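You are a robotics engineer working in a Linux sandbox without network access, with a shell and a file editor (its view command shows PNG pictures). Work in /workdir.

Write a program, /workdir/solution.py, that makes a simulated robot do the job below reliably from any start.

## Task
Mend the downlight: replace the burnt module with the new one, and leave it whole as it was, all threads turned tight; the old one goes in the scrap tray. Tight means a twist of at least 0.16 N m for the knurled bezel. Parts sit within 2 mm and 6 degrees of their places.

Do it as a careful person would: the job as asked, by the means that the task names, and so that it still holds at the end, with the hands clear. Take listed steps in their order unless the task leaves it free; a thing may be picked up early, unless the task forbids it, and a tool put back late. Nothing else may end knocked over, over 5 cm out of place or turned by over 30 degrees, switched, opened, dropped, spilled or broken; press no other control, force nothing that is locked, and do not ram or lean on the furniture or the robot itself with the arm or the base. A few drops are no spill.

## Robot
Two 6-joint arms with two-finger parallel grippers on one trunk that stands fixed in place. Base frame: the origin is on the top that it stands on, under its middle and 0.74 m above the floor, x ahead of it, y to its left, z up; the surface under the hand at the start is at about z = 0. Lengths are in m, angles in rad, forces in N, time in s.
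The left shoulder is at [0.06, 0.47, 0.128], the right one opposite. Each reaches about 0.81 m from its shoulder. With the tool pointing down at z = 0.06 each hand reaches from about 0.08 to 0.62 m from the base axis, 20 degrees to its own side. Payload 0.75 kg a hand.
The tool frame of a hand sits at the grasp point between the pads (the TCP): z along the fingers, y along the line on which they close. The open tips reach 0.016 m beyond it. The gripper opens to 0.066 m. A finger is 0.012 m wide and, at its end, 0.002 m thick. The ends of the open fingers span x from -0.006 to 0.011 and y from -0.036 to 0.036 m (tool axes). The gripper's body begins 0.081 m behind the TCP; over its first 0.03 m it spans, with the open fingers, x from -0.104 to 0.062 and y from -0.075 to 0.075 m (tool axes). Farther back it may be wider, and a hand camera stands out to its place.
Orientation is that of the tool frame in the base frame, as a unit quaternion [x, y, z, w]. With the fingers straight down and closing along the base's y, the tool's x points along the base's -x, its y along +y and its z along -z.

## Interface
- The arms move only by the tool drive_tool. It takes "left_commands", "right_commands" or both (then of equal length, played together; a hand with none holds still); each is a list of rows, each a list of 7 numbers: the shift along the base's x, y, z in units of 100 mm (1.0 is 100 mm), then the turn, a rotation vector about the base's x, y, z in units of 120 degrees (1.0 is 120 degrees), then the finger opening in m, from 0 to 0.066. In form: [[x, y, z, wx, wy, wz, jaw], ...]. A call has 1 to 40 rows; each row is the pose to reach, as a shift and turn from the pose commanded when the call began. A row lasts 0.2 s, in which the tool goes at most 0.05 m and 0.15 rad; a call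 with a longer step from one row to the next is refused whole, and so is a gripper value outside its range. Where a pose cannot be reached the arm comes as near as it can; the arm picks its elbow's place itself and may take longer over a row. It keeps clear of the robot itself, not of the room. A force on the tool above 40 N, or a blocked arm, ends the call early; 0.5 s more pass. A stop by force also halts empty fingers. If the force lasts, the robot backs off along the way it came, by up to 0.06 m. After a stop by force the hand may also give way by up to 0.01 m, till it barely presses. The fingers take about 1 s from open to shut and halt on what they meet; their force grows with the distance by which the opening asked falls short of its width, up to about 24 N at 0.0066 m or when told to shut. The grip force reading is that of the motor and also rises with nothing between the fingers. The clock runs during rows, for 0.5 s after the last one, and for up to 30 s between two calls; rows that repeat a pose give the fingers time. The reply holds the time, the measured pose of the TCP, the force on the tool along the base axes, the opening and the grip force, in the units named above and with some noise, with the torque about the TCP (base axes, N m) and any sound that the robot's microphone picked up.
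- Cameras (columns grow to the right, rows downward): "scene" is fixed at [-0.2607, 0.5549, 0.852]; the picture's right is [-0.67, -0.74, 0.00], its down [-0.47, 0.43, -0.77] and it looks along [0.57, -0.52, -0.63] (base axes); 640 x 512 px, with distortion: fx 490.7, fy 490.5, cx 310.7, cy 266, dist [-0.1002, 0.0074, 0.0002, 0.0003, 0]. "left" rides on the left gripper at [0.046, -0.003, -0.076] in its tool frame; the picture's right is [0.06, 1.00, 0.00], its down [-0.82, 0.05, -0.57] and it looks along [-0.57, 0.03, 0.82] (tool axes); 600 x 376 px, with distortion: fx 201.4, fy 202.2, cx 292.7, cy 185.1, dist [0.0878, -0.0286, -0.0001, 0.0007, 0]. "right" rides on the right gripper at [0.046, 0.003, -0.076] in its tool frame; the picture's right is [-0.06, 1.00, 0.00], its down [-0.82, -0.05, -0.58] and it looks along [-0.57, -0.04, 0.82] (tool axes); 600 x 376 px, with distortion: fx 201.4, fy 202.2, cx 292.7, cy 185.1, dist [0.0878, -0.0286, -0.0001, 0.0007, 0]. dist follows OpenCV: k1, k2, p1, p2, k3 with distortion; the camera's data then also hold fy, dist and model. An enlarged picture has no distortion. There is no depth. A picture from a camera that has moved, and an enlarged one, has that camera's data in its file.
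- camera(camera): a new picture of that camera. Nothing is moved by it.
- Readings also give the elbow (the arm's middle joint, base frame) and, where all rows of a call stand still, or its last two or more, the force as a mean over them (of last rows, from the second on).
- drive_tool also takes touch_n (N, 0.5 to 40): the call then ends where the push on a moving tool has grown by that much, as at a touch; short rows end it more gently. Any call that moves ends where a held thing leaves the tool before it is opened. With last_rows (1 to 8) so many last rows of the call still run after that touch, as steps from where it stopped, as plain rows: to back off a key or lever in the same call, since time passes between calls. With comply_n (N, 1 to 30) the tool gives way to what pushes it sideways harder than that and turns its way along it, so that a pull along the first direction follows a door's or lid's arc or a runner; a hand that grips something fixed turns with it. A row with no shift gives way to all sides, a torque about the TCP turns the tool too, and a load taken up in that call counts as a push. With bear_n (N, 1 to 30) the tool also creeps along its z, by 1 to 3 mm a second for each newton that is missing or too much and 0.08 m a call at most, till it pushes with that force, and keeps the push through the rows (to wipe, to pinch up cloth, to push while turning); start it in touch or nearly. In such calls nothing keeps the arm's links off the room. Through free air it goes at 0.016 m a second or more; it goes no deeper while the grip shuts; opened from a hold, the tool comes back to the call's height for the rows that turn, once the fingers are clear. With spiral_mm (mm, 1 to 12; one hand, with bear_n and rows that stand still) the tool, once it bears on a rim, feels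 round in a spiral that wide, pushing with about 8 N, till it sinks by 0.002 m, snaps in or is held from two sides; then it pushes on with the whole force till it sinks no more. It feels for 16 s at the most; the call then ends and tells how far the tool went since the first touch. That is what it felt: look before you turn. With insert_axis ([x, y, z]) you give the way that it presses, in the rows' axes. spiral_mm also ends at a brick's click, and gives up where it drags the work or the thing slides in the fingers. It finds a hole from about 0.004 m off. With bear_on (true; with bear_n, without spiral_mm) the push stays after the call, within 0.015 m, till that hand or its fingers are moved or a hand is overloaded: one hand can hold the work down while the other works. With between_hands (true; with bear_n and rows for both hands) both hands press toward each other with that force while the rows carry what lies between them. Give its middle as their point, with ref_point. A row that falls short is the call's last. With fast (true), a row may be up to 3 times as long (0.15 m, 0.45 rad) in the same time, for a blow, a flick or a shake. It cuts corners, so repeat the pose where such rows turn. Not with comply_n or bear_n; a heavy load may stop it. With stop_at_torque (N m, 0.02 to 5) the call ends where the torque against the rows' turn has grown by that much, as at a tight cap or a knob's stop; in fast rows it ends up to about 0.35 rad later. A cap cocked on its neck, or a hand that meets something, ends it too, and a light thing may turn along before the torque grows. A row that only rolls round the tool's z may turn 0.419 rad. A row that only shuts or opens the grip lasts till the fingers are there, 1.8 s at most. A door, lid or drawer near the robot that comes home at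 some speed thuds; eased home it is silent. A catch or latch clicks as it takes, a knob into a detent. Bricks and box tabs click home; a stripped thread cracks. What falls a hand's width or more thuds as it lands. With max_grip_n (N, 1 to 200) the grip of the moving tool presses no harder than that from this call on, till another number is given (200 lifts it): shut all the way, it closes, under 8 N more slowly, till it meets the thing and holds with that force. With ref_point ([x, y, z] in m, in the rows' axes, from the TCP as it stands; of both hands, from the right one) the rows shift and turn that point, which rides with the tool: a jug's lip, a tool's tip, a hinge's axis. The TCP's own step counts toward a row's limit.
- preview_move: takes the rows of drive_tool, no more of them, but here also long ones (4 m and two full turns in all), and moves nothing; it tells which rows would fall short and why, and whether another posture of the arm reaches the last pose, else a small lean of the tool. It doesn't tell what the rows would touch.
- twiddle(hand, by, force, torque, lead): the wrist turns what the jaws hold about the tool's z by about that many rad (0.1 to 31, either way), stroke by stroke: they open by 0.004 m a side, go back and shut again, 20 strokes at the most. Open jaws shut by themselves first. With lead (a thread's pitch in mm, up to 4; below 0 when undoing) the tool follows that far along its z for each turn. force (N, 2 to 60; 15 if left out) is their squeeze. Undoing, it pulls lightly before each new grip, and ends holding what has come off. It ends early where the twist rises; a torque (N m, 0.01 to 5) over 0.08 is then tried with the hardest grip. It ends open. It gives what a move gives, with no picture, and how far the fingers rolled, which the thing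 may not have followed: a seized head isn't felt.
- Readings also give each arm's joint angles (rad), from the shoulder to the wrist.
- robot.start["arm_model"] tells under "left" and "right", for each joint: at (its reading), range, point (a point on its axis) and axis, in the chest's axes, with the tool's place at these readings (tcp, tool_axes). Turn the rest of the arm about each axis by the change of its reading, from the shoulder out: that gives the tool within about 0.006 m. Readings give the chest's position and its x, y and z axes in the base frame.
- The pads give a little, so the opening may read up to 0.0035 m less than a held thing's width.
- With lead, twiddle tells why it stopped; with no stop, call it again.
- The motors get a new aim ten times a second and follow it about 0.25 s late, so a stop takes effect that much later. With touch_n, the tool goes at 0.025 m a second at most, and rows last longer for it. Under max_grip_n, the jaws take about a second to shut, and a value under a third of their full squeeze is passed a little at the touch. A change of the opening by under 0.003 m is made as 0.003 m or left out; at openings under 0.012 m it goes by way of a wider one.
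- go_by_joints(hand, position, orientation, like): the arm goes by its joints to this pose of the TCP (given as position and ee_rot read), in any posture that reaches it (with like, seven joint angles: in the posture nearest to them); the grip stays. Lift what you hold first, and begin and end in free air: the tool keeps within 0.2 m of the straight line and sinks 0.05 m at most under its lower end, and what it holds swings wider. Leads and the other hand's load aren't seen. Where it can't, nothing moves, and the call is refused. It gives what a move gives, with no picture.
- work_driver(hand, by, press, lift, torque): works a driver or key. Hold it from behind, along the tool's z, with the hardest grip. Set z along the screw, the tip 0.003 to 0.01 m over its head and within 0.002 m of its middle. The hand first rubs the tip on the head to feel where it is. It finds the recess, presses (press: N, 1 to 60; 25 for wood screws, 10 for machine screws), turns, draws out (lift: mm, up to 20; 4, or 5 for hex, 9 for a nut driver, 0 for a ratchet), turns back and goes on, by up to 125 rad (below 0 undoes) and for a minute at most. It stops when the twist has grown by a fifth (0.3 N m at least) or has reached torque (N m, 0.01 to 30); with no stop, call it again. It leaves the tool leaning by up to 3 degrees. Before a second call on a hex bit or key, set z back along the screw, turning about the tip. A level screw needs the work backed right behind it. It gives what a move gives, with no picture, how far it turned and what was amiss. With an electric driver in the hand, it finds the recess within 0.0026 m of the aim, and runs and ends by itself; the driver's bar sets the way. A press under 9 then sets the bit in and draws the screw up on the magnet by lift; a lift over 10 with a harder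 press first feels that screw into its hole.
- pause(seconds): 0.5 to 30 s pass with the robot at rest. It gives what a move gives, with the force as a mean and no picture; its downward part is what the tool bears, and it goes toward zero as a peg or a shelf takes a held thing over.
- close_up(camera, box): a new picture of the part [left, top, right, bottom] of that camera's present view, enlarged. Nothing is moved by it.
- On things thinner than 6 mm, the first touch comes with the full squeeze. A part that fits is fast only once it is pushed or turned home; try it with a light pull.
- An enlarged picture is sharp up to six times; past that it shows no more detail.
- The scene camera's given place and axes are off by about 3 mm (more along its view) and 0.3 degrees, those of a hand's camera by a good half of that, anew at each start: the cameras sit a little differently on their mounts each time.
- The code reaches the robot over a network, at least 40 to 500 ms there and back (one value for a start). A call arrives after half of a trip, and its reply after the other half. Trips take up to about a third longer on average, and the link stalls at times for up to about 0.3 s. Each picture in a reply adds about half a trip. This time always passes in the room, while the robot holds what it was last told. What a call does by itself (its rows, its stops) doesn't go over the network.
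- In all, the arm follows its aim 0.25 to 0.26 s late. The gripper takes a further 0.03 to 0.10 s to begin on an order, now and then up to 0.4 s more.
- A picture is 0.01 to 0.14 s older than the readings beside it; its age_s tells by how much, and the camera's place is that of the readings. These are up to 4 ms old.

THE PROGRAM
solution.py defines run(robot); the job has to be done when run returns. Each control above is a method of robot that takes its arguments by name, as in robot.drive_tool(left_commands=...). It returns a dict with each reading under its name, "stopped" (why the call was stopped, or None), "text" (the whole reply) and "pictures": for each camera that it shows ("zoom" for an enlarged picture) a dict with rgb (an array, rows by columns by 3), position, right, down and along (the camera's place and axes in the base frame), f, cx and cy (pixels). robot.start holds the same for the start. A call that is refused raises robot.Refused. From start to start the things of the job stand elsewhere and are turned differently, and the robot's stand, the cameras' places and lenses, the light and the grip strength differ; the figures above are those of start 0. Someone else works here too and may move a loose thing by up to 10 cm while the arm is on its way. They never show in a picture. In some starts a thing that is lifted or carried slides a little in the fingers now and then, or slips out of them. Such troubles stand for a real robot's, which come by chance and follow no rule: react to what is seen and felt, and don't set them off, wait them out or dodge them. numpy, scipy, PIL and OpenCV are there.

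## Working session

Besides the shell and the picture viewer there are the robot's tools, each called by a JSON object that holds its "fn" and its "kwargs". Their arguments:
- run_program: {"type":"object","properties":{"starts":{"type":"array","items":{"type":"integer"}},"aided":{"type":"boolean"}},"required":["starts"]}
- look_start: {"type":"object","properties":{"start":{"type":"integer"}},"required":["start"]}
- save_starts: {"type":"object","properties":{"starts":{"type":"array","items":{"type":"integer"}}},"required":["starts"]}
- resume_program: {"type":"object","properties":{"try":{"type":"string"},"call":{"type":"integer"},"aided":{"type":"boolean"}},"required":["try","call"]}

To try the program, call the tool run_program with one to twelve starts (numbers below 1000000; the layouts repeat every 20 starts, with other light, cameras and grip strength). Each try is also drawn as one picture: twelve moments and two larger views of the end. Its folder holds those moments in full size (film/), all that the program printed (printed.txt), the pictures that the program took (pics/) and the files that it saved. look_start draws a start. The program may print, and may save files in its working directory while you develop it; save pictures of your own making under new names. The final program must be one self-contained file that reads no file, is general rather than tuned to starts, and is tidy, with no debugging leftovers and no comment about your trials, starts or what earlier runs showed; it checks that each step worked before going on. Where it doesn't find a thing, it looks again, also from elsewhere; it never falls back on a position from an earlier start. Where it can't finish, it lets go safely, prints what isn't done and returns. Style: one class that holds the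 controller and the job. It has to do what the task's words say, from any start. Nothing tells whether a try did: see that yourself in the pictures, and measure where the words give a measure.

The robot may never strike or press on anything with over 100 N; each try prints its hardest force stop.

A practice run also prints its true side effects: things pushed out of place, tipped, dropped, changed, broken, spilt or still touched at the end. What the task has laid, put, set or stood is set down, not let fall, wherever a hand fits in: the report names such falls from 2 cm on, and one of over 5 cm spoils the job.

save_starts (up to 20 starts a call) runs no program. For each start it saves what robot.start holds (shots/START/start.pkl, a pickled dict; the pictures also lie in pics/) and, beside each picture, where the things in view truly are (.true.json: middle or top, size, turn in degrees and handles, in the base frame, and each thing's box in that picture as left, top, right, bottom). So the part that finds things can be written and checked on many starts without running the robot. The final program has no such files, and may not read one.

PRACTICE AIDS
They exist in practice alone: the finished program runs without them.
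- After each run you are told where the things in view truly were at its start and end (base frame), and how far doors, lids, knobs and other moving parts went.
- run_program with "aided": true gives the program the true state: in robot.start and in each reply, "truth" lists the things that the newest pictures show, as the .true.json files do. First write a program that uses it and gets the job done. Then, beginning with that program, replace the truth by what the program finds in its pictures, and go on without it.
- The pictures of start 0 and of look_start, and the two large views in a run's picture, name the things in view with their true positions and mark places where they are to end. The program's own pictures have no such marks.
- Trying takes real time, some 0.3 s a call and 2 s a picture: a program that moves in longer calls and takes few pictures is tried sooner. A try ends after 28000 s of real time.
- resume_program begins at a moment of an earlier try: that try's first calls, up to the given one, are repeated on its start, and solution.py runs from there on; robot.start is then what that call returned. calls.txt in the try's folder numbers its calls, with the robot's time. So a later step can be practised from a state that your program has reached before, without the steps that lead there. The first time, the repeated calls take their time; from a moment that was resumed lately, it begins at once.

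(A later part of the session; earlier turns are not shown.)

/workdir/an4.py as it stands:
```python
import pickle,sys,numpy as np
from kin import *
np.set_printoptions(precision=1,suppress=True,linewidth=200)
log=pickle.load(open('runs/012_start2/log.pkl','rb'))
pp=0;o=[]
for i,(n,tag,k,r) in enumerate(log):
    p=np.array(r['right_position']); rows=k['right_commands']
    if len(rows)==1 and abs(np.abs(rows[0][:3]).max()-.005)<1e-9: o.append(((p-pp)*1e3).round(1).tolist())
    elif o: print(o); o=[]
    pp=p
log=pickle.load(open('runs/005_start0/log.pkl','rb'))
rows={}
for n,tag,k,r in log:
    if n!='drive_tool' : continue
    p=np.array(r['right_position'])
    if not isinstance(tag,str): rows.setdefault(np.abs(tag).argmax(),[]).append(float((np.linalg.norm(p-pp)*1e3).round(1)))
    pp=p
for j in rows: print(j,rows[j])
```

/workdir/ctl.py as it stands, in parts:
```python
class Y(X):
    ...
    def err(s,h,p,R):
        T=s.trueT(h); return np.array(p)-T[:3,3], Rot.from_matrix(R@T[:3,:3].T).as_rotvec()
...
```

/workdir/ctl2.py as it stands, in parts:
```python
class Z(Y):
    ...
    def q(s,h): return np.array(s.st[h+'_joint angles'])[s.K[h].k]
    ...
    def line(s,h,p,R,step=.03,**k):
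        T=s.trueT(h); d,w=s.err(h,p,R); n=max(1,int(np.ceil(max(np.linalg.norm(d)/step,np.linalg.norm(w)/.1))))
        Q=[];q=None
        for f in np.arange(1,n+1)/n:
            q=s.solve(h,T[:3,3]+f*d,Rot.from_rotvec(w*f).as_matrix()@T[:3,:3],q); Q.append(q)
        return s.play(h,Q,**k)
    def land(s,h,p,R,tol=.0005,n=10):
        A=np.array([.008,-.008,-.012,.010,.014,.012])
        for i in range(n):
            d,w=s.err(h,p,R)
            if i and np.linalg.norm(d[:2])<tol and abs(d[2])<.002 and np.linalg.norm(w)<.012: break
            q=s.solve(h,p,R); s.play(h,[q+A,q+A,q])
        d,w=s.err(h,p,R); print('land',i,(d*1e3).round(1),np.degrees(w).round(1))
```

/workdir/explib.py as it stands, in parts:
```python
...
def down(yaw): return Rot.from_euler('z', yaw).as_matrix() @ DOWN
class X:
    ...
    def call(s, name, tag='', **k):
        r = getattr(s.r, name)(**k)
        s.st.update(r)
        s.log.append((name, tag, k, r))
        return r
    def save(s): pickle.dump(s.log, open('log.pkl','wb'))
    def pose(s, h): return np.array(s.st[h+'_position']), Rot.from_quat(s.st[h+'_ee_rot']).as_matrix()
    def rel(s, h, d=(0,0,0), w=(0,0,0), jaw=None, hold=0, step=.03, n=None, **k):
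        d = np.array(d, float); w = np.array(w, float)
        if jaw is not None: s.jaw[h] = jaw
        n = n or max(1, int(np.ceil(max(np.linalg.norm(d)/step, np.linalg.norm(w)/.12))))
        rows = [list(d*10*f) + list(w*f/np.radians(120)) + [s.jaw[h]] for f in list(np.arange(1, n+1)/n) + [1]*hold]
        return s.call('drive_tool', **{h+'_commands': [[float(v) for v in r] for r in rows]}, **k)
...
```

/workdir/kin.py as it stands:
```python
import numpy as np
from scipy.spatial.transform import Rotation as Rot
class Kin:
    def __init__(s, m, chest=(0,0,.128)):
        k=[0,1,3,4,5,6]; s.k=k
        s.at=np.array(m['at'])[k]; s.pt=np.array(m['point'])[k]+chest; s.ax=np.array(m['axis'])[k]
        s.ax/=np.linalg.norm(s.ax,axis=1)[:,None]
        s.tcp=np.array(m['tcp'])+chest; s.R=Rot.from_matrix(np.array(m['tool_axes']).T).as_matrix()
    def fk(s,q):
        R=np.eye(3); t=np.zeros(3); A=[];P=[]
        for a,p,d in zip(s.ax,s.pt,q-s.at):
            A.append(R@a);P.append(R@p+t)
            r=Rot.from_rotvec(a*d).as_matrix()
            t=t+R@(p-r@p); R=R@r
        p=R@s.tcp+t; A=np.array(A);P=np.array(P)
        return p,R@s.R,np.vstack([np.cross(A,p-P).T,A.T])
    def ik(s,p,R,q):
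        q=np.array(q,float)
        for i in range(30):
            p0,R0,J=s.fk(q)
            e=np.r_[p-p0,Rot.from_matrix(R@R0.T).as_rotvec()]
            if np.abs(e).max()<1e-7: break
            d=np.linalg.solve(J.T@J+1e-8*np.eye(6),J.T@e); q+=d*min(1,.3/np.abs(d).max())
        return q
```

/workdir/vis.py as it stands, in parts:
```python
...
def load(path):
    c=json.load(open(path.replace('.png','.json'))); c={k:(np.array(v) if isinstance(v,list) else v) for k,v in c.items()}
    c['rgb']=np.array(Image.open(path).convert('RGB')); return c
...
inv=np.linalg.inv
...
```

View /workdir/mine/m.png

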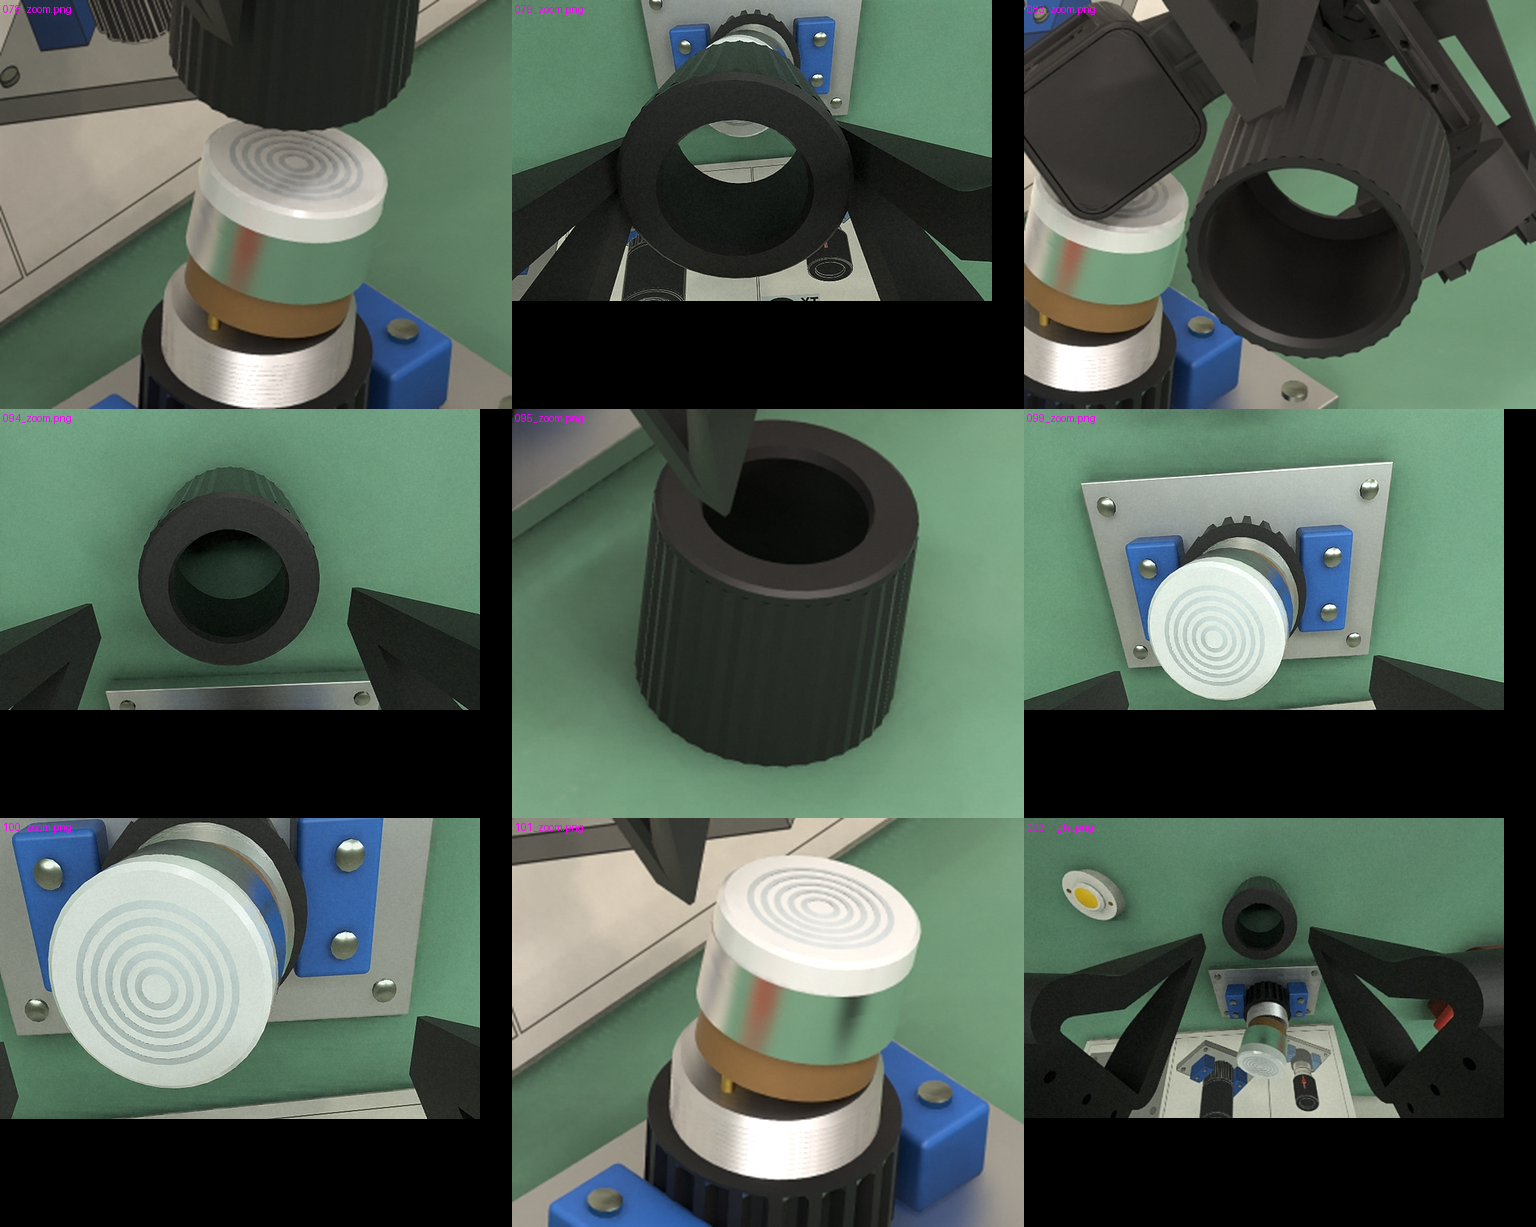

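```bash
cd /workdir && python - <<'E'
import pickle
log=pickle.load(open('runs/012_start2/log.pkl','rb'))
print(log[0][3]['text']); print(log[0][3].keys()); print(log[8][3]['text']); print(log[8][2])
s=pickle.load(open('shots/0/start.pkl','rb')); print(s.keys()); print(s['text']); print(s['arm_model']['right'])
E
cat > e9.py <<'E'
def run(robot):
    x = Z(robot); h='right'; K=x.K[h]
    try:
      for P in (np.array([.3,-.15,.12]),np.array([.367,0,.13])):
        R=down(0); x.line(h,P,R); x.land(h,P,R,n=2)
        def cyc(name,D,n=6):
            rows=[[float(v) for v in np.r_[np.array(d[:3])*10,np.array(d[3:])/np.radians(120),.066]] for d in D]
            ps=[];qs=[];ws=[]
            for i in range(n):
                x.call('drive_tool',right_commands=rows); ps.append(x.pose(h)[0]); qs.append(x.q(h)); ws.append(Rot.from_matrix(x.pose(h)[1]@R.T).as_rotvec())
            print(name,'p',((np.array(ps)-P)*1e3).round(1).tolist(),'\n    w',(np.array(ws)*1e3).round().astype(int).tolist(),'q ptp',(np.ptp(qs[1:],axis=0)*1e3).round())
        Z6=[0]*6
        cyc('zero',[Z6],4)
        t=[-.015,-.015,.015,0,0,0]; cyc('trans',[t,t,Z6])
        t=[0,0,0,.03,.03,0]; cyc('tilt',[t,t,Z6])
        t=[0,0,0,0,0,.3]; cyc('roll',[t,t,Z6])
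        t=[0,0,0,0,0,.03]; cyc('roll small',[t,t,Z6])
        t=[-.004,-.004,.004,0,0,0]; cyc('trans small',[t,t,Z6])
        for ax in (0,1,2):
            o=[]; e=np.eye(3)[ax]
            for i in range(2): x.rel(h,w=e*.015)
            for i in range(10):
                x.rel(h,w=e*.002); o.append(np.r_[(x.pose(h)[0]-P)*1e4,Rot.from_matrix(x.pose(h)[1]@R.T).as_rotvec()*1e3].round().astype(int))
            print('stair',ax,(np.array(o)).T.tolist())
            x.rel(h,w=-e*.05)
    finally: x.save()
E
cat explib.py kin.py vis.py const0.py ctl.py ctl2.py e9.py > solution.py
```

```text
clock: 2.2
left_position: [0.3963, 0.4681, 0.2896]
left_ee_rot: [0.0, 1.0, -0.001, -0.01]
left_contact_force: [0.3, -0.9, 0.4]
left_ft_torque: [0.05, 0.0, 0.01]
left_grip_width: 0.0659
left_grasp_force: 0.0
left_joint angles: [0.005, -0.044, 0.0, 1.415, 0.002, 1.791, 0.005]
left_elbow: [0.1059, 0.4699, 0.4301]
right_position: [0.2973, -0.1517, 0.1186]
right_ee_rot: [-0.002, 1.0, -0.002, 0.002]
right_contact_force: [-0.7, -1.3, 0.3]
right_ft_torque: [-0.04, 0.01, 0.02]
right_grip_width: 0.0659
right_grasp_force: 0.0
right_joint angles: [0.932, 0.18, 0.0, 1.71, -0.003, 1.251, 0.929]
right_elbow: [0.1272, -0.3801, 0.413]
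right joints allow a turn about the tool's z of: [2.094, -3.84]
chest position: [0.0001, -0.0, 0.1279]
chest axes: [[1.0, 0.0, 0.0], [0.0, 1.0, 0.0], [0.0, 0.0, 1.0]]
dict_keys(['stopped', 'text', 'clock', 'left_position', 'left_ee_rot', 'left_contact_force', 'left_ft_torque', 'left_grip_width', 'left_grasp_force', 'left_joint angles', 'left_elbow', 'right_position', 'right_ee_rot', 'right_contact_force', 'right_ft_torque', 'right_grip_width', 'right_grasp_force', 'right_joint angles', 'right_elbow', "right joints allow a turn about the tool's z of", 'chest position', 'chest axes', 'truth', 'pictures'])
clock: 11.5
left_position: [0.3963, 0.4682, 0.2896]
left_ee_rot: [0.0, 1.0, -0.001, -0.01]
left_contact_force: [-0.1, 0.2, 0.2]
left_ft_torque: [0.04, 0.01, 0.05]
left_grip_width: 0.0659
left_grasp_force: 0.0
left_joint angles: [0.005, -0.044, 0.0, 1.415, 0.002, 1.791, 0.005]
left_elbow: [0.107, 0.4701, 0.4301]
right_position: [0.3017, -0.1496, 0.1205]
right_ee_rot: [-0.001, 1.0, 0.002, 0.0]
right_contact_force: [0.1, 0.3, 0.8]
right_ft_torque: [0.02, 0.02, -0.09]
right_grip_width: 0.0659
right_grasp_force: 0.1
right_joint angles: [0.923, 0.19, 0.0, 1.689, 0.003, 1.26, 0.92]
right_elbow: [0.129, -0.378, 0.4109]
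right joints allow a turn about the tool's z of: [2.094, -3.84]
chest position: [0.0001, -0.0, 0.1279]
chest axes: [[1.0, 0.0, 0.0], [0.0, 1.0, 0.0], [0.0, 0.0, 1.0]]
{'right_commands': [[-0.06064766925005183, 0.09818285877068206, 0.20193939002925737, 0.019235083881769095, -0.005937088888503649, -0.004664044262309602, 0.066], [-0.06064766925005183, 0.09818285877068206, 0.20193939002925737, 0.019235083881769095, -0.005937088888503649, -0.004664044262309602, 0.066], [0.0, 0.0, 0.0, 0.0, 0.0, 0.0, 0.066]]}
dict_keys(['stopped', 'text', 'clock', 'left_position', 'left_ee_rot', 'left_contact_force', 'left_ft_torque', 'left_grip_width', 'left_grasp_force', 'left_joint angles', 'left_elbow', 'right_position', 'right_ee_rot', 'right_contact_force', 'right_ft_torque', 'right_grip_width', 'right_grasp_force', 'right_joint angles', 'right_elbow', 'chest position', 'chest axes', 'pictures', 'arm_model'])
clock: 0.0
left_position: [0.3969, 0.4686, 0.3084]
left_ee_rot: [0.0, 1.0, 0.001, -0.01]
left_contact_force: [-0.6, 0.0, -0.8]
left_ft_torque: [0.03, 0.02, -0.02]
left_grip_width: 0.066
left_grasp_force: 0.0
left_joint angles: [0.005, -0.028, 0.0, 1.333, -0.002, 1.857, 0.003]
left_elbow: [0.111, 0.4701, 0.4301]
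right_position: [0.2754, -0.2226, 0.3163]
right_ee_rot: [-0.002, 1.0, -0.007, -0.007]
right_contact_force: [0.2, -0.3, 0.5]
right_ft_torque: [-0.01, -0.01, -0.01]
right_grip_width: 0.066
right_grasp_force: 0.0
right_joint angles: [0.853, -0.051, 0.0, 1.333, 0.002, 1.878, 0.85]
right_elbow: [0.0889, -0.4367, 0.431]
chest position: [0.0, 0.0001, 0.128]
chest axes: [[1.0, -0.0002, 0.0], [0.0002, 1.0, 0.0], [0.0, 0.0, 1.0]]
{'at': [0.85382, -0.05096, 0.0, 1.33396, 0.00105, 1.87885, 0.8498], 'range': [[-3.05433, 3.05433], [-1.81514, 1.22173], [0.0, 0.0], [0.03491, 3.10669], [-3.05433, 3.05433], [-1.8326, 2.19911], [-3.05433, 3.05433]], 'point': [[0.06, -0.47, -0.048], [0.06, -0.47, 0.0], [0.06, -0.47, 0.0], [0.089, -0.4367, 0.3027], [0.215, -0.2921, 0.3595], [0.2781, -0.2199, 0.3878], [0.2766, -0.2214, 0.2831]], 'axis': [[0.0, 0.0, 1.0], [-0.7538, 0.6571, 0.0], [0.0, 0.0, 0.0], [-0.7538, 0.6571, 0.0], [0.6301, 0.7228, 0.2839], [-0.754, 0.6569, 0.001], [-0.0139, -0.0146, -0.9998]], 'slides': [False, False, False, False, False, False, False], 'tcp': [0.2753, -0.2228, 0.1881], 'tool_axes': [[-0.9999, -0.0034, 0.0132], [-0.0036, 0.9999, -0.0145], [-0.0131, -0.0145, -0.9998]]}
```

{"fn": "run_program", "kwargs": {"starts": [2]}}

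```text
start 2: the program ran to its end; ended at 143 s after 152 calls; force stops 0; side effects: none; picture: runs/013_start2/film.png
truly, at the start (base frame, m): new module middle [0.09, -0.259, 0.008], turned 104.0 degrees; frosted lens middle [0.267, -0.1, 0.091], turned -90.0 degrees; knurled bezel middle [0.267, -0.1, 0.074], turned -90.0 degrees; scrap tray top [0.257, 0.185, 0.004], turned -87.0 degrees; leaflet middle [0.481, -0.191, 0.133], turned -99.0 degrees; scrap tray middle [0.257, 0.185, 0.018], turned -87.0 degrees
truly, at the end (base frame, m): new module middle [0.09, -0.259, 0.008], turned 104.0 degrees; frosted lens middle [0.267, -0.1, 0.091], turned -90.0 degrees; knurled bezel middle [0.267, -0.1, 0.074], turned -90.0 degrees; scrap tray top [0.257, 0.185, 0.004], turned -87.0 degrees; leaflet middle [0.481, -0.191, 0.133], turned -99.0 degrees; scrap tray middle [0.257, 0.185, 0.018], turned -87.0 degrees
 8], [-26, -33, -33, -27, -28, -28, -28, -28, -25, -24], [-98, -97, -96, -95, -94, -94, -94, -93, -94, -93], [-22, -24, -24, -22, -22, -22, -22, -22, -22, -20], [14, 16, 16, 12, 12, 12, 12, 12, 16, 16], [24, 24, 24, 34, 34, 34, 34, 34, 48, 48]]
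land 1 [-1.3  1.3  5. ] [ 0.1 -0.3 -0.2]
zero p [[1.0, -1.8, -4.7], [1.0, -1.8, -4.7], [1.1, -1.8, -4.6], [1.1, -1.8, -4.6]] 
    w [[-6, 8, 4], [-6, 8, 4], [-4, 8, 4], [-4, 8, 4]] q ptp [0. 0. 0. 0. 2. 0.]
trans p [[0.9, -2.6, -0.2], [-0.5, -3.8, -1.7], [0.6, -2.3, -1.3], [0.1, -2.9, -0.1], [-0.2, -3.5, 1.8], [0.2, -3.3, -0.3]] 
    w [[-8, 8, 4], [-8, 8, 4], [-8, 8, 4], [-8, 8, 4], [-8, 8, 4], [-8, 8, 4]] q ptp [ 0. 19. 36.  0. 19.  0.]
tilt p [[2.9, -4.1, -3.7], [3.5, -4.8, -4.1], [3.8, -4.4, -5.2], [4.2, -4.3, -6.9], [3.1, -5.7, -10.2], [3.5, -4.6, -5.0]] 
    w [[-8, 8, 2], [-6, 14, 0], [-6, 14, 0], [-8, 10, 0], [-18, 18, 0], [-8, 12, 0]] q ptp [ 2.  2. 21.  4. 12.  0.]
roll p [[3.1, -4.4, -1.9], [3.1, -4.5, -1.9], [3.5, -3.8, -4.1], [3.3, -3.7, -4.2], [3.2, -3.4, -4.6], [3.4, -2.8, -2.2]] 
    w [[-6, 10, 4], [-8, 8, 12], [-6, 6, 16], [-8, 6, 12], [-8, 8, 16], [-2, 8, 16]] q ptp [ 0.  2. 10.  3. 12.  5.]
roll small p [[3.6, -3.6, -7.3], [3.7, -3.9, -2.0], [4.0, -3.3, -2.7], [3.4, -2.9, -3.6], [4.1, -3.1, -4.8], [3.5, -3.1, -4.7]] 
    w [[-8, 8, 8], [-12, 6, 10], [-8, 6, 10], [-8, 8, 12], [-10, 6, 14], [-10, 8, 10]] q ptp [ 0.  1.  7.  3. 10.  3.]
trans small p [[2.7, -4.8, -1.6], [2.7, -4.6, -1.9], [2.8, -4.5, -2.1], [2.6, -4.4, -2.4], [2.0, -5.0, -1.7], [2.4, -4.6, -0.8]] 
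    w [[-8, 8, 6], [-8, 8, 6], [-8, 8, 6], [-8, 8, 6], [-8, 8, 6], [-8, 8, 6]] q ptp [ 1.  7. 17.  0. 11.  0.]
stair 0 [[10, 10, 8, 8, 8, 10, 10, 11, 11, 13], [-27, -27, -18, -18, -18, -16, -16, -16, -17, -15], [-131, -130, -136, -135, -133, -135, -133, -132, -131, -130], [6, 6, 12, 12, 12, 22, 22, 22, 22, 24], [10, 10, 18, 18, 18, 10, 10, 10, 10, 10], [8, 8, 8, 8, 8, 6, 6, 6, 6, 8]]
stair 1 [[13, 5, 5, 6, 6, 0, 3, 8, -1, 0], [-23, -22, -22, -21, -21, -17, -17, -9, -19, -19], [-19, -18, -18, -18, -18, -16, -13, -14, -14, -14], [-8, -12, -10, -10, -10, -12, -10, -8, -10, -10], [30, 36, 36, 36, 36, 46, 44, 42, 48, 48], [8, 12, 10, 10, 10, 10, 10, 10, 8, 8]]
stair 2 [[33, 33, 38, 34, 41, 41, 37, 36, 36, 35], [-41, -40, -32, -50, -38, -37, -41, -40, -34, -34], [-124, -122, -121, -107, -83, -83, -66, -64, -64, -64], [-20, -20, -16, -24, -16, -16, -18, -16, -12, -12], [14, 14, 10, 14, 8, 8, 8, 8, 8, 8], [28, 28, 30, 38, 38, 38, 38, 38, 48, 48]]
```

```bash
cd /workdir && cat runs/013_start2/printed.txt
```

```text
land 1 [0.  1.6 1.6] [0.1 0.  0.2]
zero p [[0.0, -1.8, -2.0], [0.0, -1.9, -2.1], [0.1, -2.0, -2.1], [0.1, -2.1, -2.2]] 
    w [[-4, 0, -2], [-4, 0, -2], [-4, 0, -2], [-4, 0, -2]] q ptp [0. 0. 0. 0. 0. 0.]
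trans p [[-2.3, -5.7, -5.8], [-2.2, -5.6, -5.8], [-2.6, -4.9, -6.5], [-2.6, -5.2, -5.6], [-3.2, -5.8, -5.4], [-2.8, -5.3, -5.0]] 
    w [[-16, 10, -2], [-16, 10, -2], [-16, 8, 0], [-16, 8, 0], [-16, 10, 0], [-16, 8, 0]] q ptp [2. 3. 5. 0. 5. 2.]
tilt p [[0.2, -4.9, -5.3], [0.3, -5.4, -5.2], [0.4, -4.2, -5.3], [1.2, -5.1, -5.3], [1.1, -4.1, -5.4], [1.5, -2.9, -5.5]] 
    w [[-8, 8, 2], [-10, 10, 0], [-6, 10, 2], [-10, 12, 2], [-6, 10, 4], [-6, 6, 4]] q ptp [5. 6. 5. 5. 7. 4.]
roll p [[0.7, -4.1, -5.4], [0.6, -3.5, -5.2], [0.5, -3.8, -5.2], [0.1, -4.4, -5.3], [0.6, -4.0, -5.3], [0.7, -3.2, -5.2]] 
    w [[-14, 6, 12], [-10, 8, 14], [-12, 8, 8], [-16, 10, 14], [-14, 6, 12], [-10, 6, 18]] q ptp [0. 0. 2. 2. 5. 7.]
roll small p [[0.8, -3.1, -5.2], [0.6, -3.3, -5.2], [0.9, -2.6, -4.9], [0.9, -2.6, -4.9], [0.9, -2.6, -4.9], [0.7, -2.8, -5.0]] 
    w [[-10, 6, 6], [-10, 8, 8], [-8, 6, 10], [-8, 6, 10], [-8, 6, 10], [-10, 8, 8]] q ptp [0. 1. 0. 0. 3. 2.]
trans small p [[-0.6, -4.5, -6.1], [-0.9, -4.8, -5.9], [-0.8, -4.6, -5.8], [-1.5, -5.2, -6.5], [-1.5, -5.2, -6.5], [-1.6, -5.3, -6.4]] 
    w [[-16, 12, 6], [-16, 12, 6], [-14, 10, 6], [-16, 10, 6], [-16, 10, 6], [-16, 10, 6]] q ptp [0. 4. 3. 0. 5. 0.]
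stair 0 [[7, 7, 6, 0, 0, 5, 5, 4, 6, 6], [-12, -13, -14, -9, -10, -11, -6, -7, -5, -5], [-73, -73, -74, -72, -72, -72, -92, -92, -92, -93], [14, 14, 14, 18, 18, 18, 24, 24, 26, 26], [10, 10, 10, 12, 12, 12, 12, 14, 12, 12], [6, 6, 6, 6, 6, 6, 8, 6, 6, 6]]
stair 1 [[-21, -20, -20, -19, -21, -20, -12, -11, -10, -10], [-27, -26, -28, -27, -28, -27, -33, -32, -31, -31], [-59, -58, -57, -57, -59, -58, -60, -59, -59, -58], [-16, -16, -16, -16, -16, -16, -16, -16, -14, -14], [38, 38, 38, 38, 46, 46, 52, 52, 50, 50], [8, 8, 8, 8, 4, 4, 2, 2, 2, 2]]
stair 2 [[17, 14, 14, 19, 18, 17, 17, 17, 8, 8], [-26, -33, -33, -27, -28, -28, -28, -28, -25, -24], [-98, -97, -96, -95, -94, -94, -94, -93, -94, -93], [-22, -24, -24, -22, -22, -22, -22, -22, -22, -20], [14, 16, 16, 12, 12, 12, 12, 12, 16, 16], [24, 24, 24, 34, 34, 34, 34, 34, 48, 48]]
land 1 [-1.3  1.3  5. ] [ 0.1 -0.3 -0.2]
zero p [[1.0, -1.8, -4.7], [1.0, -1.8, -4.7], [1.1, -1.8, -4.6], [1.1, -1.8, -4.6]] 
    w [[-6, 8, 4], [-6, 8, 4], [-4, 8, 4], [-4, 8, 4]] q ptp [0. 0. 0. 0. 2. 0.]
trans p [[0.9, -2.6, -0.2], [-0.5, -3.8, -1.7], [0.6, -2.3, -1.3], [0.1, -2.9, -0.1], [-0.2, -3.5, 1.8], [0.2, -3.3, -0.3]] 
    w [[-8, 8, 4], [-8, 8, 4], [-8, 8, 4], [-8, 8, 4], [-8, 8, 4], [-8, 8, 4]] q ptp [ 0. 19. 36.  0. 19.  0.]
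tilt p [[2.9, -4.1, -3.7], [3.5, -4.8, -4.1], [3.8, -4.4, -5.2], [4.2, -4.3, -6.9], [3.1, -5.7, -10.2], [3.5, -4.6, -5.0]] 
    w [[-8, 8, 2], [-6, 14, 0], [-6, 14, 0], [-8, 10, 0], [-18, 18, 0], [-8, 12, 0]] q ptp [ 2.  2. 21.  4. 12.  0.]
roll p [[3.1, -4.4, -1.9], [3.1, -4.5, -1.9], [3.5, -3.8, -4.1], [3.3, -3.7, -4.2], [3.2, -3.4, -4.6], [3.4, -2.8, -2.2]] 
    w [[-6, 10, 4], [-8, 8, 12], [-6, 6, 16], [-8, 6, 12], [-8, 8, 16], [-2, 8, 16]] q ptp [ 0.  2. 10.  3. 12.  5.]
roll small p [[3.6, -3.6, -7.3], [3.7, -3.9, -2.0], [4.0, -3.3, -2.7], [3.4, -2.9, -3.6], [4.1, -3.1, -4.8], [3.5, -3.1, -4.7]] 
    w [[-8, 8, 8], [-12, 6, 10], [-8, 6, 10], [-8, 8, 12], [-10, 6, 14], [-10, 8, 10]] q ptp [ 0.  1.  7.  3. 10.  3.]
trans small p [[2.7, -4.8, -1.6], [2.7, -4.6, -1.9], [2.8, -4.5, -2.1], [2.6, -4.4, -2.4], [2.0, -5.0, -1.7], [2.4, -4.6, -0.8]] 
    w [[-8, 8, 6], [-8, 8, 6], [-8, 8, 6], [-8, 8, 6], [-8, 8, 6], [-8, 8, 6]] q ptp [ 1.  7. 17.  0. 11.  0.]
stair 0 [[10, 10, 8, 8, 8, 10, 10, 11, 11, 13], [-27, -27, -18, -18, -18, -16, -16, -16, -17, -15], [-131, -130, -136, -135, -133, -135, -133, -132, -131, -130], [6, 6, 12, 12, 12, 22, 22, 22, 22, 24], [10, 10, 18, 18, 18, 10, 10, 10, 10, 10], [8, 8, 8, 8, 8, 6, 6, 6, 6, 8]]
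stair 1 [[13, 5, 5, 6, 6, 0, 3, 8, -1, 0], [-23, -22, -22, -21, -21, -17, -17, -9, -19, -19], [-19, -18, -18, -18, -18, -16, -13, -14, -14, -14], [-8, -12, -10, -10, -10, -12, -10, -8, -10, -10], [30, 36, 36, 36, 36, 46, 44, 42, 48, 48], [8, 12, 10, 10, 10, 10, 10, 10, 8, 8]]
stair 2 [[33, 33, 38, 34, 41, 41, 37, 36, 36, 35], [-41, -40, -32, -50, -38, -37, -41, -40, -34, -34], [-124, -122, -121, -107, -83, -83, -66, -64, -64, -64], [-20, -20, -16, -24, -16, -16, -18, -16, -12, -12], [14, 14, 10, 14, 8, 8, 8, 8, 8, 8], [28, 28, 30, 38, 38, 38, 38, 38, 48, 48]]
```

```bash
cd /workdir && python an4.py; cat > ctl3.py <<'E'
class W(Y):
    GAP=np.array([.006,.011,.008,.002,.002,.007])
    def __init__(s,robot):
        super().__init__(robot)
        s.call('pause',seconds=.5)
        s.slack={h:np.zeros(6) for h in s.K}; s.gap={h:s.GAP.copy() for h in s.K}
    def q(s,h): return np.array(s.st[h+'_joint angles'])[s.K[h].k]
    def send(s,h,D,tag='',**k):
        K=s.K[h]; q0=s.q(h); c=q0+s.slack[h]; c0=c.copy(); p0,R0,_=K.fk(c); g=s.gap[h]; sl=s.slack[h].copy()
        for d in D:
            n=K.ik(p0+d[:3],Rot.from_rotvec(d[3:]).as_matrix()@R0,c); sl=np.clip(sl+n-c,-g,g); c=n
        rows=[[float(v) for v in np.r_[d[:3]*10,d[3:]/np.radians(120),s.jaw[h]]] for d in D]
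        r=s.call('drive_tool',**{h+'_commands':rows},**k); q=s.q(h); dq=q-q0
        if len(D)==1: sl=np.where(np.abs(dq)>.0025,np.sign(dq)*g,np.clip(s.slack[h]+c-c0-dq,-g,g))
        s.log[-1]=('drive_tool',(tag,h,c-c0,dq,s.slack[h],sl))+s.log[-1][2:]
        s.slack[h]=sl
        return r
    def travel(s,h,p,R,step=.03):
        K=s.K[h]; d,w=s.err(h,p,R); q0=s.q(h); p0,R0,_=K.fk(q0); pc,Rc,_=K.fk(q0+s.slack[h]); g=s.gap[h]
        n=max(1,int(np.ceil(max(np.linalg.norm(d)/step,np.linalg.norm(w)/.1)))); q=q0; D=[]; sl=s.slack[h]
        for f in np.arange(1,n+1)/n:
            qn=K.ik(p0+f*d,Rot.from_rotvec(w*f).as_matrix()@R0,q); sl=np.clip(sl+4*(qn-q),-g,g); q=qn
            p1,R1,_=K.fk(q+sl); D.append(np.r_[p1-pc,Rot.from_matrix(R1@Rc.T).as_rotvec()])
        return s.send(h,D,'travel')
    def nudge(s,h,d,arm=np.zeros(3),it=8,trust=.8,tag='',**k):
        K=s.K[h]; q=s.q(h); J=K.fk(q)[2]; A=inv(K.fk(q+s.slack[h])[2])[:,:3]; B=J[:3]-np.cross(arm,J[3:].T).T
        up=trust*(s.gap[h]-s.slack[h]); dn=-trust*(s.gap[h]+s.slack[h]); u=np.zeros(3)
        for i in range(it):
            c=A@u; u=u+(d-B@(c-np.clip(c,dn,up)))*(1 if i==0 else .8)
        return s.send(h,[np.r_[u,0,0,0]],tag,**k)
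E
cat > e10.py <<'E'
def run(robot):
    x = W(robot)
    try:
      for h,Ps in (('right',[(.3,-.15),(.367,0),(.317,-.05)]),('left',[(.3,.05)])):
       for P in Ps:
        R=down(0); P=np.array([*P,0.]); x.travel(h,P+[0,0,.14],R); x.travel(h,P+[0,0,.13],R)
        for rep,(st,it) in enumerate(((.004,8),(.002,8),(.004,1))):
          for z0,z1 in ((.13,.09),(.09,.13)):
            o=[]
            for z in np.linspace(z0,z1,int(round(.04/st))+1)[1:]:
                x.nudge(h,P+[0,0,z]-x.pose(h)[0],it=it,tag='v'); p,Rn=x.pose(h)
                o.append(np.r_[(p-P-[0,0,z])*1e4,Rot.from_matrix(Rn@R.T).as_rotvec()[:2]*1e3].round().astype(int))
            print(h,P[:2],st,it,'down' if z1<z0 else 'up')
            for r in np.array(o).T: print('    ',' '.join('%4d'%v for v in r))
       x.travel(h,np.array([.3,-.4,.2]) if h=='right' else np.array([.3,.4,.2]),R)
    finally: x.save()
E
cat explib.py kin.py vis.py const0.py ctl.py ctl3.py e10.py > solution.py
```

```text
[[-0.8, -0.4, 0.2], [-0.1, 0.0, 0.0], [0.0, 0.0, 0.0], [-0.5, -0.4, -0.2], [-0.3, -0.4, -0.1], [-0.2, -0.4, -0.1], [0.0, 0.0, 0.0], [-0.2, -0.1, 0.1], [-0.1, 0.0, 0.1], [-0.1, -0.1, 0.0], [-0.3, 0.1, 0.2], [-0.4, -0.1, 0.0]]
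[[0.0, -1.0, -0.1], [-0.4, -0.4, 0.2], [0.0, -0.1, 0.0], [0.3, -1.0, 0.3], [-0.2, -0.3, 0.3], [-0.1, -0.1, 0.0], [0.4, -0.6, 0.3], [-0.9, -0.9, 0.6], [0.0, -0.1, 0.0], [0.1, -0.5, -0.4], [0.0, -0.1, 0.0], [0.3, -0.8, -0.4]]
[[0.3, 0.2, -0.6], [-0.1, -0.1, -0.2], [-0.3, -0.2, -1.5], [0.1, 0.2, -0.4], [0.0, 0.0, -0.1], [0.2, 0.1, -0.7], [0.1, 0.2, -0.5], [-0.1, 0.4, -0.3], [0.2, 0.0, -1.1], [-0.2, -0.1, -0.7], [0.0, 0.0, -0.1], [0.3, 0.4, -0.2]]
[[-0.4, 0.1, -0.4], [-0.9, -0.2, 0.0], [-0.4, 0.1, 0.1], [-0.9, 0.0, 0.1], [-0.5, 0.3, 0.2], [-0.6, 0.6, 0.1], [-0.2, -0.8, 0.0], [-0.1, -0.1, 0.0], [-1.0, -0.2, -0.4], [-1.3, -0.2, 0.8], [-0.1, 0.0, 0.1], [0.0, 0.0, 0.1]]
[[0.2, -0.5, 0.0], [0.1, -0.7, 0.0], [-0.1, -0.7, 0.0], [0.0, -0.7, -0.1], [0.0, -0.5, 0.3], [-0.1, -0.1, 0.2], [0.0, -0.5, 0.2], [0.0, -0.4, 0.4], [0.0, -0.5, 0.1], [-0.2, -0.3, -0.8], [-0.1, -0.4, 0.1], [0.1, -0.2, 0.0]]
[[0.0, -0.1, 0.0], [0.1, 0.4, 0.1], [0.0, 0.0, 0.0], [0.0, 0.0, 0.1], [0.0, 0.1, 0.0], [0.2, 0.2, -1.8], [-0.1, 0.1, -1.2], [0.0, 0.0, 0.1], [-0.3, -0.8, -4.7], [-0.1, 0.0, 0.2], [0.0, 0.1, 0.1], [0.0, -0.1, 0.2]]
0 [0.6, 0.8, 0.1, 0.9, 1.5, 1.3, 1.3, 1.3, 0.0, 0.0, 0.1, 0.5, 1.1, 1.3, 1.7, 1.3, 1.8, 1.9, 0.3, 1.6, 1.7, 1.5, 1.5, 1.4, 0.0, 0.0, 0.6, 0.1, 0.9, 1.4, 1.0, 1.9, 1.3, 1.0, 2.4, 1.4, 1.4, 1.5, 1.8, 1.3, 0.4, 0.2, 0.0, 1.2, 0.9, 2.6, 1.3, 0.3]
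1 [1.2, 0.4, 0.6, 2.7, 1.0, 0.4, 2.0, 1.1, 0.5, 0.3, 1.5, 0.1, 0.2, 1.6, 1.4, 0.2, 0.7, 0.3, 1.8, 4.4, 0.2, 0.6, 2.6, 2.3, 0.9, 0.5, 0.0, 0.2, 0.7, 0.6, 0.1, 2.5, 0.4, 0.9, 0.9, 1.2, 3.1, 0.9, 3.0, 0.5, 0.1, 0.0, 0.7, 0.9, 0.3, 0.8, 1.7, 0.2]
2 [0.4, 0.3, 0.9, 0.6, 0.7, 1.4, 0.8, 2.8, 1.0, 0.7, 1.8, 1.2, 0.6, 0.7, 2.5, 0.7, 2.3, 0.9, 0.8, 0.3, 1.5, 1.1, 2.2, 1.2, 0.3, 0.3, 0.4, 0.8, 0.3, 2.8, 0.3, 1.9, 0.1, 1.4, 1.6, 2.1, 0.2, 1.5, 1.3, 1.3, 0.1, 0.6, 0.3, 0.4, 2.0, 0.3, 1.3, 1.5]
3 [0.1, 0.1, 1.6, 0.2, 0.1, 1.6, 0.2, 1.6, 0.2, 1.8, 0.2, 1.4, 0.0, 0.1, 1.7, 0.6, 0.0, 1.4, 0.2, 1.6, 0.7, 0.2, 1.1, 0.1, 0.0, 0.1, 0.1, 0.7, 1.7, 0.1, 0.1, 2.2, 0.1, 1.5, 0.1, 0.1, 1.3, 0.1, 0.1, 1.9, 0.1, 1.1, 0.1, 0.1, 1.3, 0.0, 1.0, 0.0]
4 [2.3, 0.1, 0.1, 0.1, 2.2, 0.2, 0.3, 1.7, 0.1, 1.8, 0.1, 0.1, 2.0, 0.1, 0.1, 1.8, 0.1, 0.0, 1.1, 0.4, 0.1, 2.3, 0.1, 0.1, 0.0, 0.0, 0.0, 1.7, 0.0, 1.8, 0.1, 1.1, 0.2, 0.0, 0.6, 0.3, 1.9, 0.1, 0.1, 1.6, 0.0, 0.2, 1.7, 0.0, 0.1, 1.8, 0.1, 0.0]
5 [2.1, 0.2, 0.1, 0.1, 1.8, 0.0, 0.1, 0.1, 0.1, 0.0, 0.2, 0.0, 0.1, 0.1, 0.1, 0.0, 0.0, 0.0, 0.0, 0.0, 0.0, 0.0, 0.7, 0.1, 0.1, 0.1, 0.1, 0.0, 0.0, 0.0, 0.1, 0.0, 0.2, 0.1, 0.1, 0.1, 0.1, 1.9, 0.2, 0.2, 0.0, 0.2, 0.0, 0.1, 0.1, 0.1, 0.2, 0.1]
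```

{"fn": "run_program", "kwargs": {"starts": [0]}}

```text
start 0: the program ran to its end; ended at 277 s after 331 calls; force stops 0; side effects: none; picture: runs/014_start0/film.png
truly, at the start (base frame, m): new module middle [0.236, -0.304, 0.008], turned 68.0 degrees; frosted lens middle [0.367, -0.15, 0.091], turned -90.0 degrees; knurled bezel middle [0.367, -0.15, 0.074], turned -90.0 degrees; scrap tray top [0.357, 0.135, 0.004], turned -87.0 degrees; leaflet middle [0.551, -0.249, 0.133], turned -87.0 degrees; screw holder middle [0.267, 0.71, 0.008], turned -90.0 degrees; scrap tray middle [0.357, 0.135, 0.018], turned -87.0 degrees
truly, at the end (base frame, m): new module middle [0.236, -0.304, 0.008], turned 68.0 degrees; frosted lens middle [0.367, -0.15, 0.091], turned -90.0 degrees; knurled bezel middle [0.367, -0.15, 0.074], turned -90.0 degrees; scrap tray top [0.357, 0.135, 0.004], turned -87.0 degrees; leaflet middle [0.551, -0.249, 0.133], turned -87.0 degrees; scrap tray middle [0.357, 0.135, 0.018], turned -87.0 degrees; screw holder middle [0.267, 0.71, 0.008], turned -90.0 degrees
    2    5
      -37  -48   33    3  -37   -8  -11  -34    8    4
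        2  -10   -6   -6  -10  -14  -14  -18  -18  -18
        0    8    6    6    8   10   10   14   12   12
left [0.3  0.05] 0.004 8 down
        3   -9  -10  -10   -4   10    5   -9   -5   -4
        6   -1   -5   10    3   -6    2    4   -1   -1
      -10    8   22   -4   -4   18    3    1    0   -8
        4    2   -2   -2    6   -2   -4   -4   -6   -6
        2    0   -2    0    4   -2   -2   -2   -4   -2
left [0.3  0.05] 0.004 8 up
       -3    4    3    3    4    2    4    3   -2   -4
        3   -3   -1   -1    2    0   -7   -1    1   -1
       -7    3   -2    8   -3   -4    0  -19   -9    8
        8    8   14   18   20   22   22   26   28   30
        4    6    8   10   12   14   14   16   18   20
left [0.3  0.05] 0.002 8 down
        3   -9    7    4    1    2   -4   -3   -6   11   10   -7  -12    4    4    0   -6   -2    4    2
       -9    9   -4    1    6    2   -2   -2   -1    4    6   -6    0    3    2    5    3    0  -14  -12
        8   -3   10    3   -4   -4    9   -2   -2    0   -4   12    2   16    0    2   -7   -8    9    7
       20   20   10   12   12    8    8    6    6    2    0    0    0   -4   -4   -2   -2    8    2    2
       14   14    8    8    8    6    6    6    6    4    4    2    4    2    2    2    2    8    4    4
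left [0.3  0.05] 0.002 8 up
       -1    7    6    2  -12   -4    1   -4    6    7   -2   -1    4    0   -1   -1    0   -2    0    0
       12    0    0    4    3  -11   -1    9   -7   -8    7    8  -10   -4   -2   -1   -1    5    0    0
       -3    6    7  -10   -8    7   -1   -5    8  -17   -4   -8   18    5  -10    2    7   -6   -3   -1
       12    8   10   14   20   16   20   24   20   20   28   28   24   20   20   22   22   24   22   24
       10    8    8   10   14   12   14   18   14   14   20   20   18   14   14   16   16   18   16   18
left [0.3  0.05] 0.004 1 down
        7    4   -1   -1    0   -3    0    3    0    4
      -14   -5    1    1    2    1    1   -2    4   -2
       39   -4    0    7   22   14   28   28   12   -9
       18   16   18   14   12    8    6    0   -4   -4
       14   12   14   12   10    6    6    4    2    2
left [0.3  0.05] 0.004 1 up
       -9   -2    4    1   11    2    0    7    4    1
       16    9   -2    4  -10    5    8   -3    1    4
      -49  -13    5  -25    3  -34  -25   11  -26  -14
        6   10   10   14   14   18   24   24   26   30
        6    8    8   12   10   16   18   18   20   22
```

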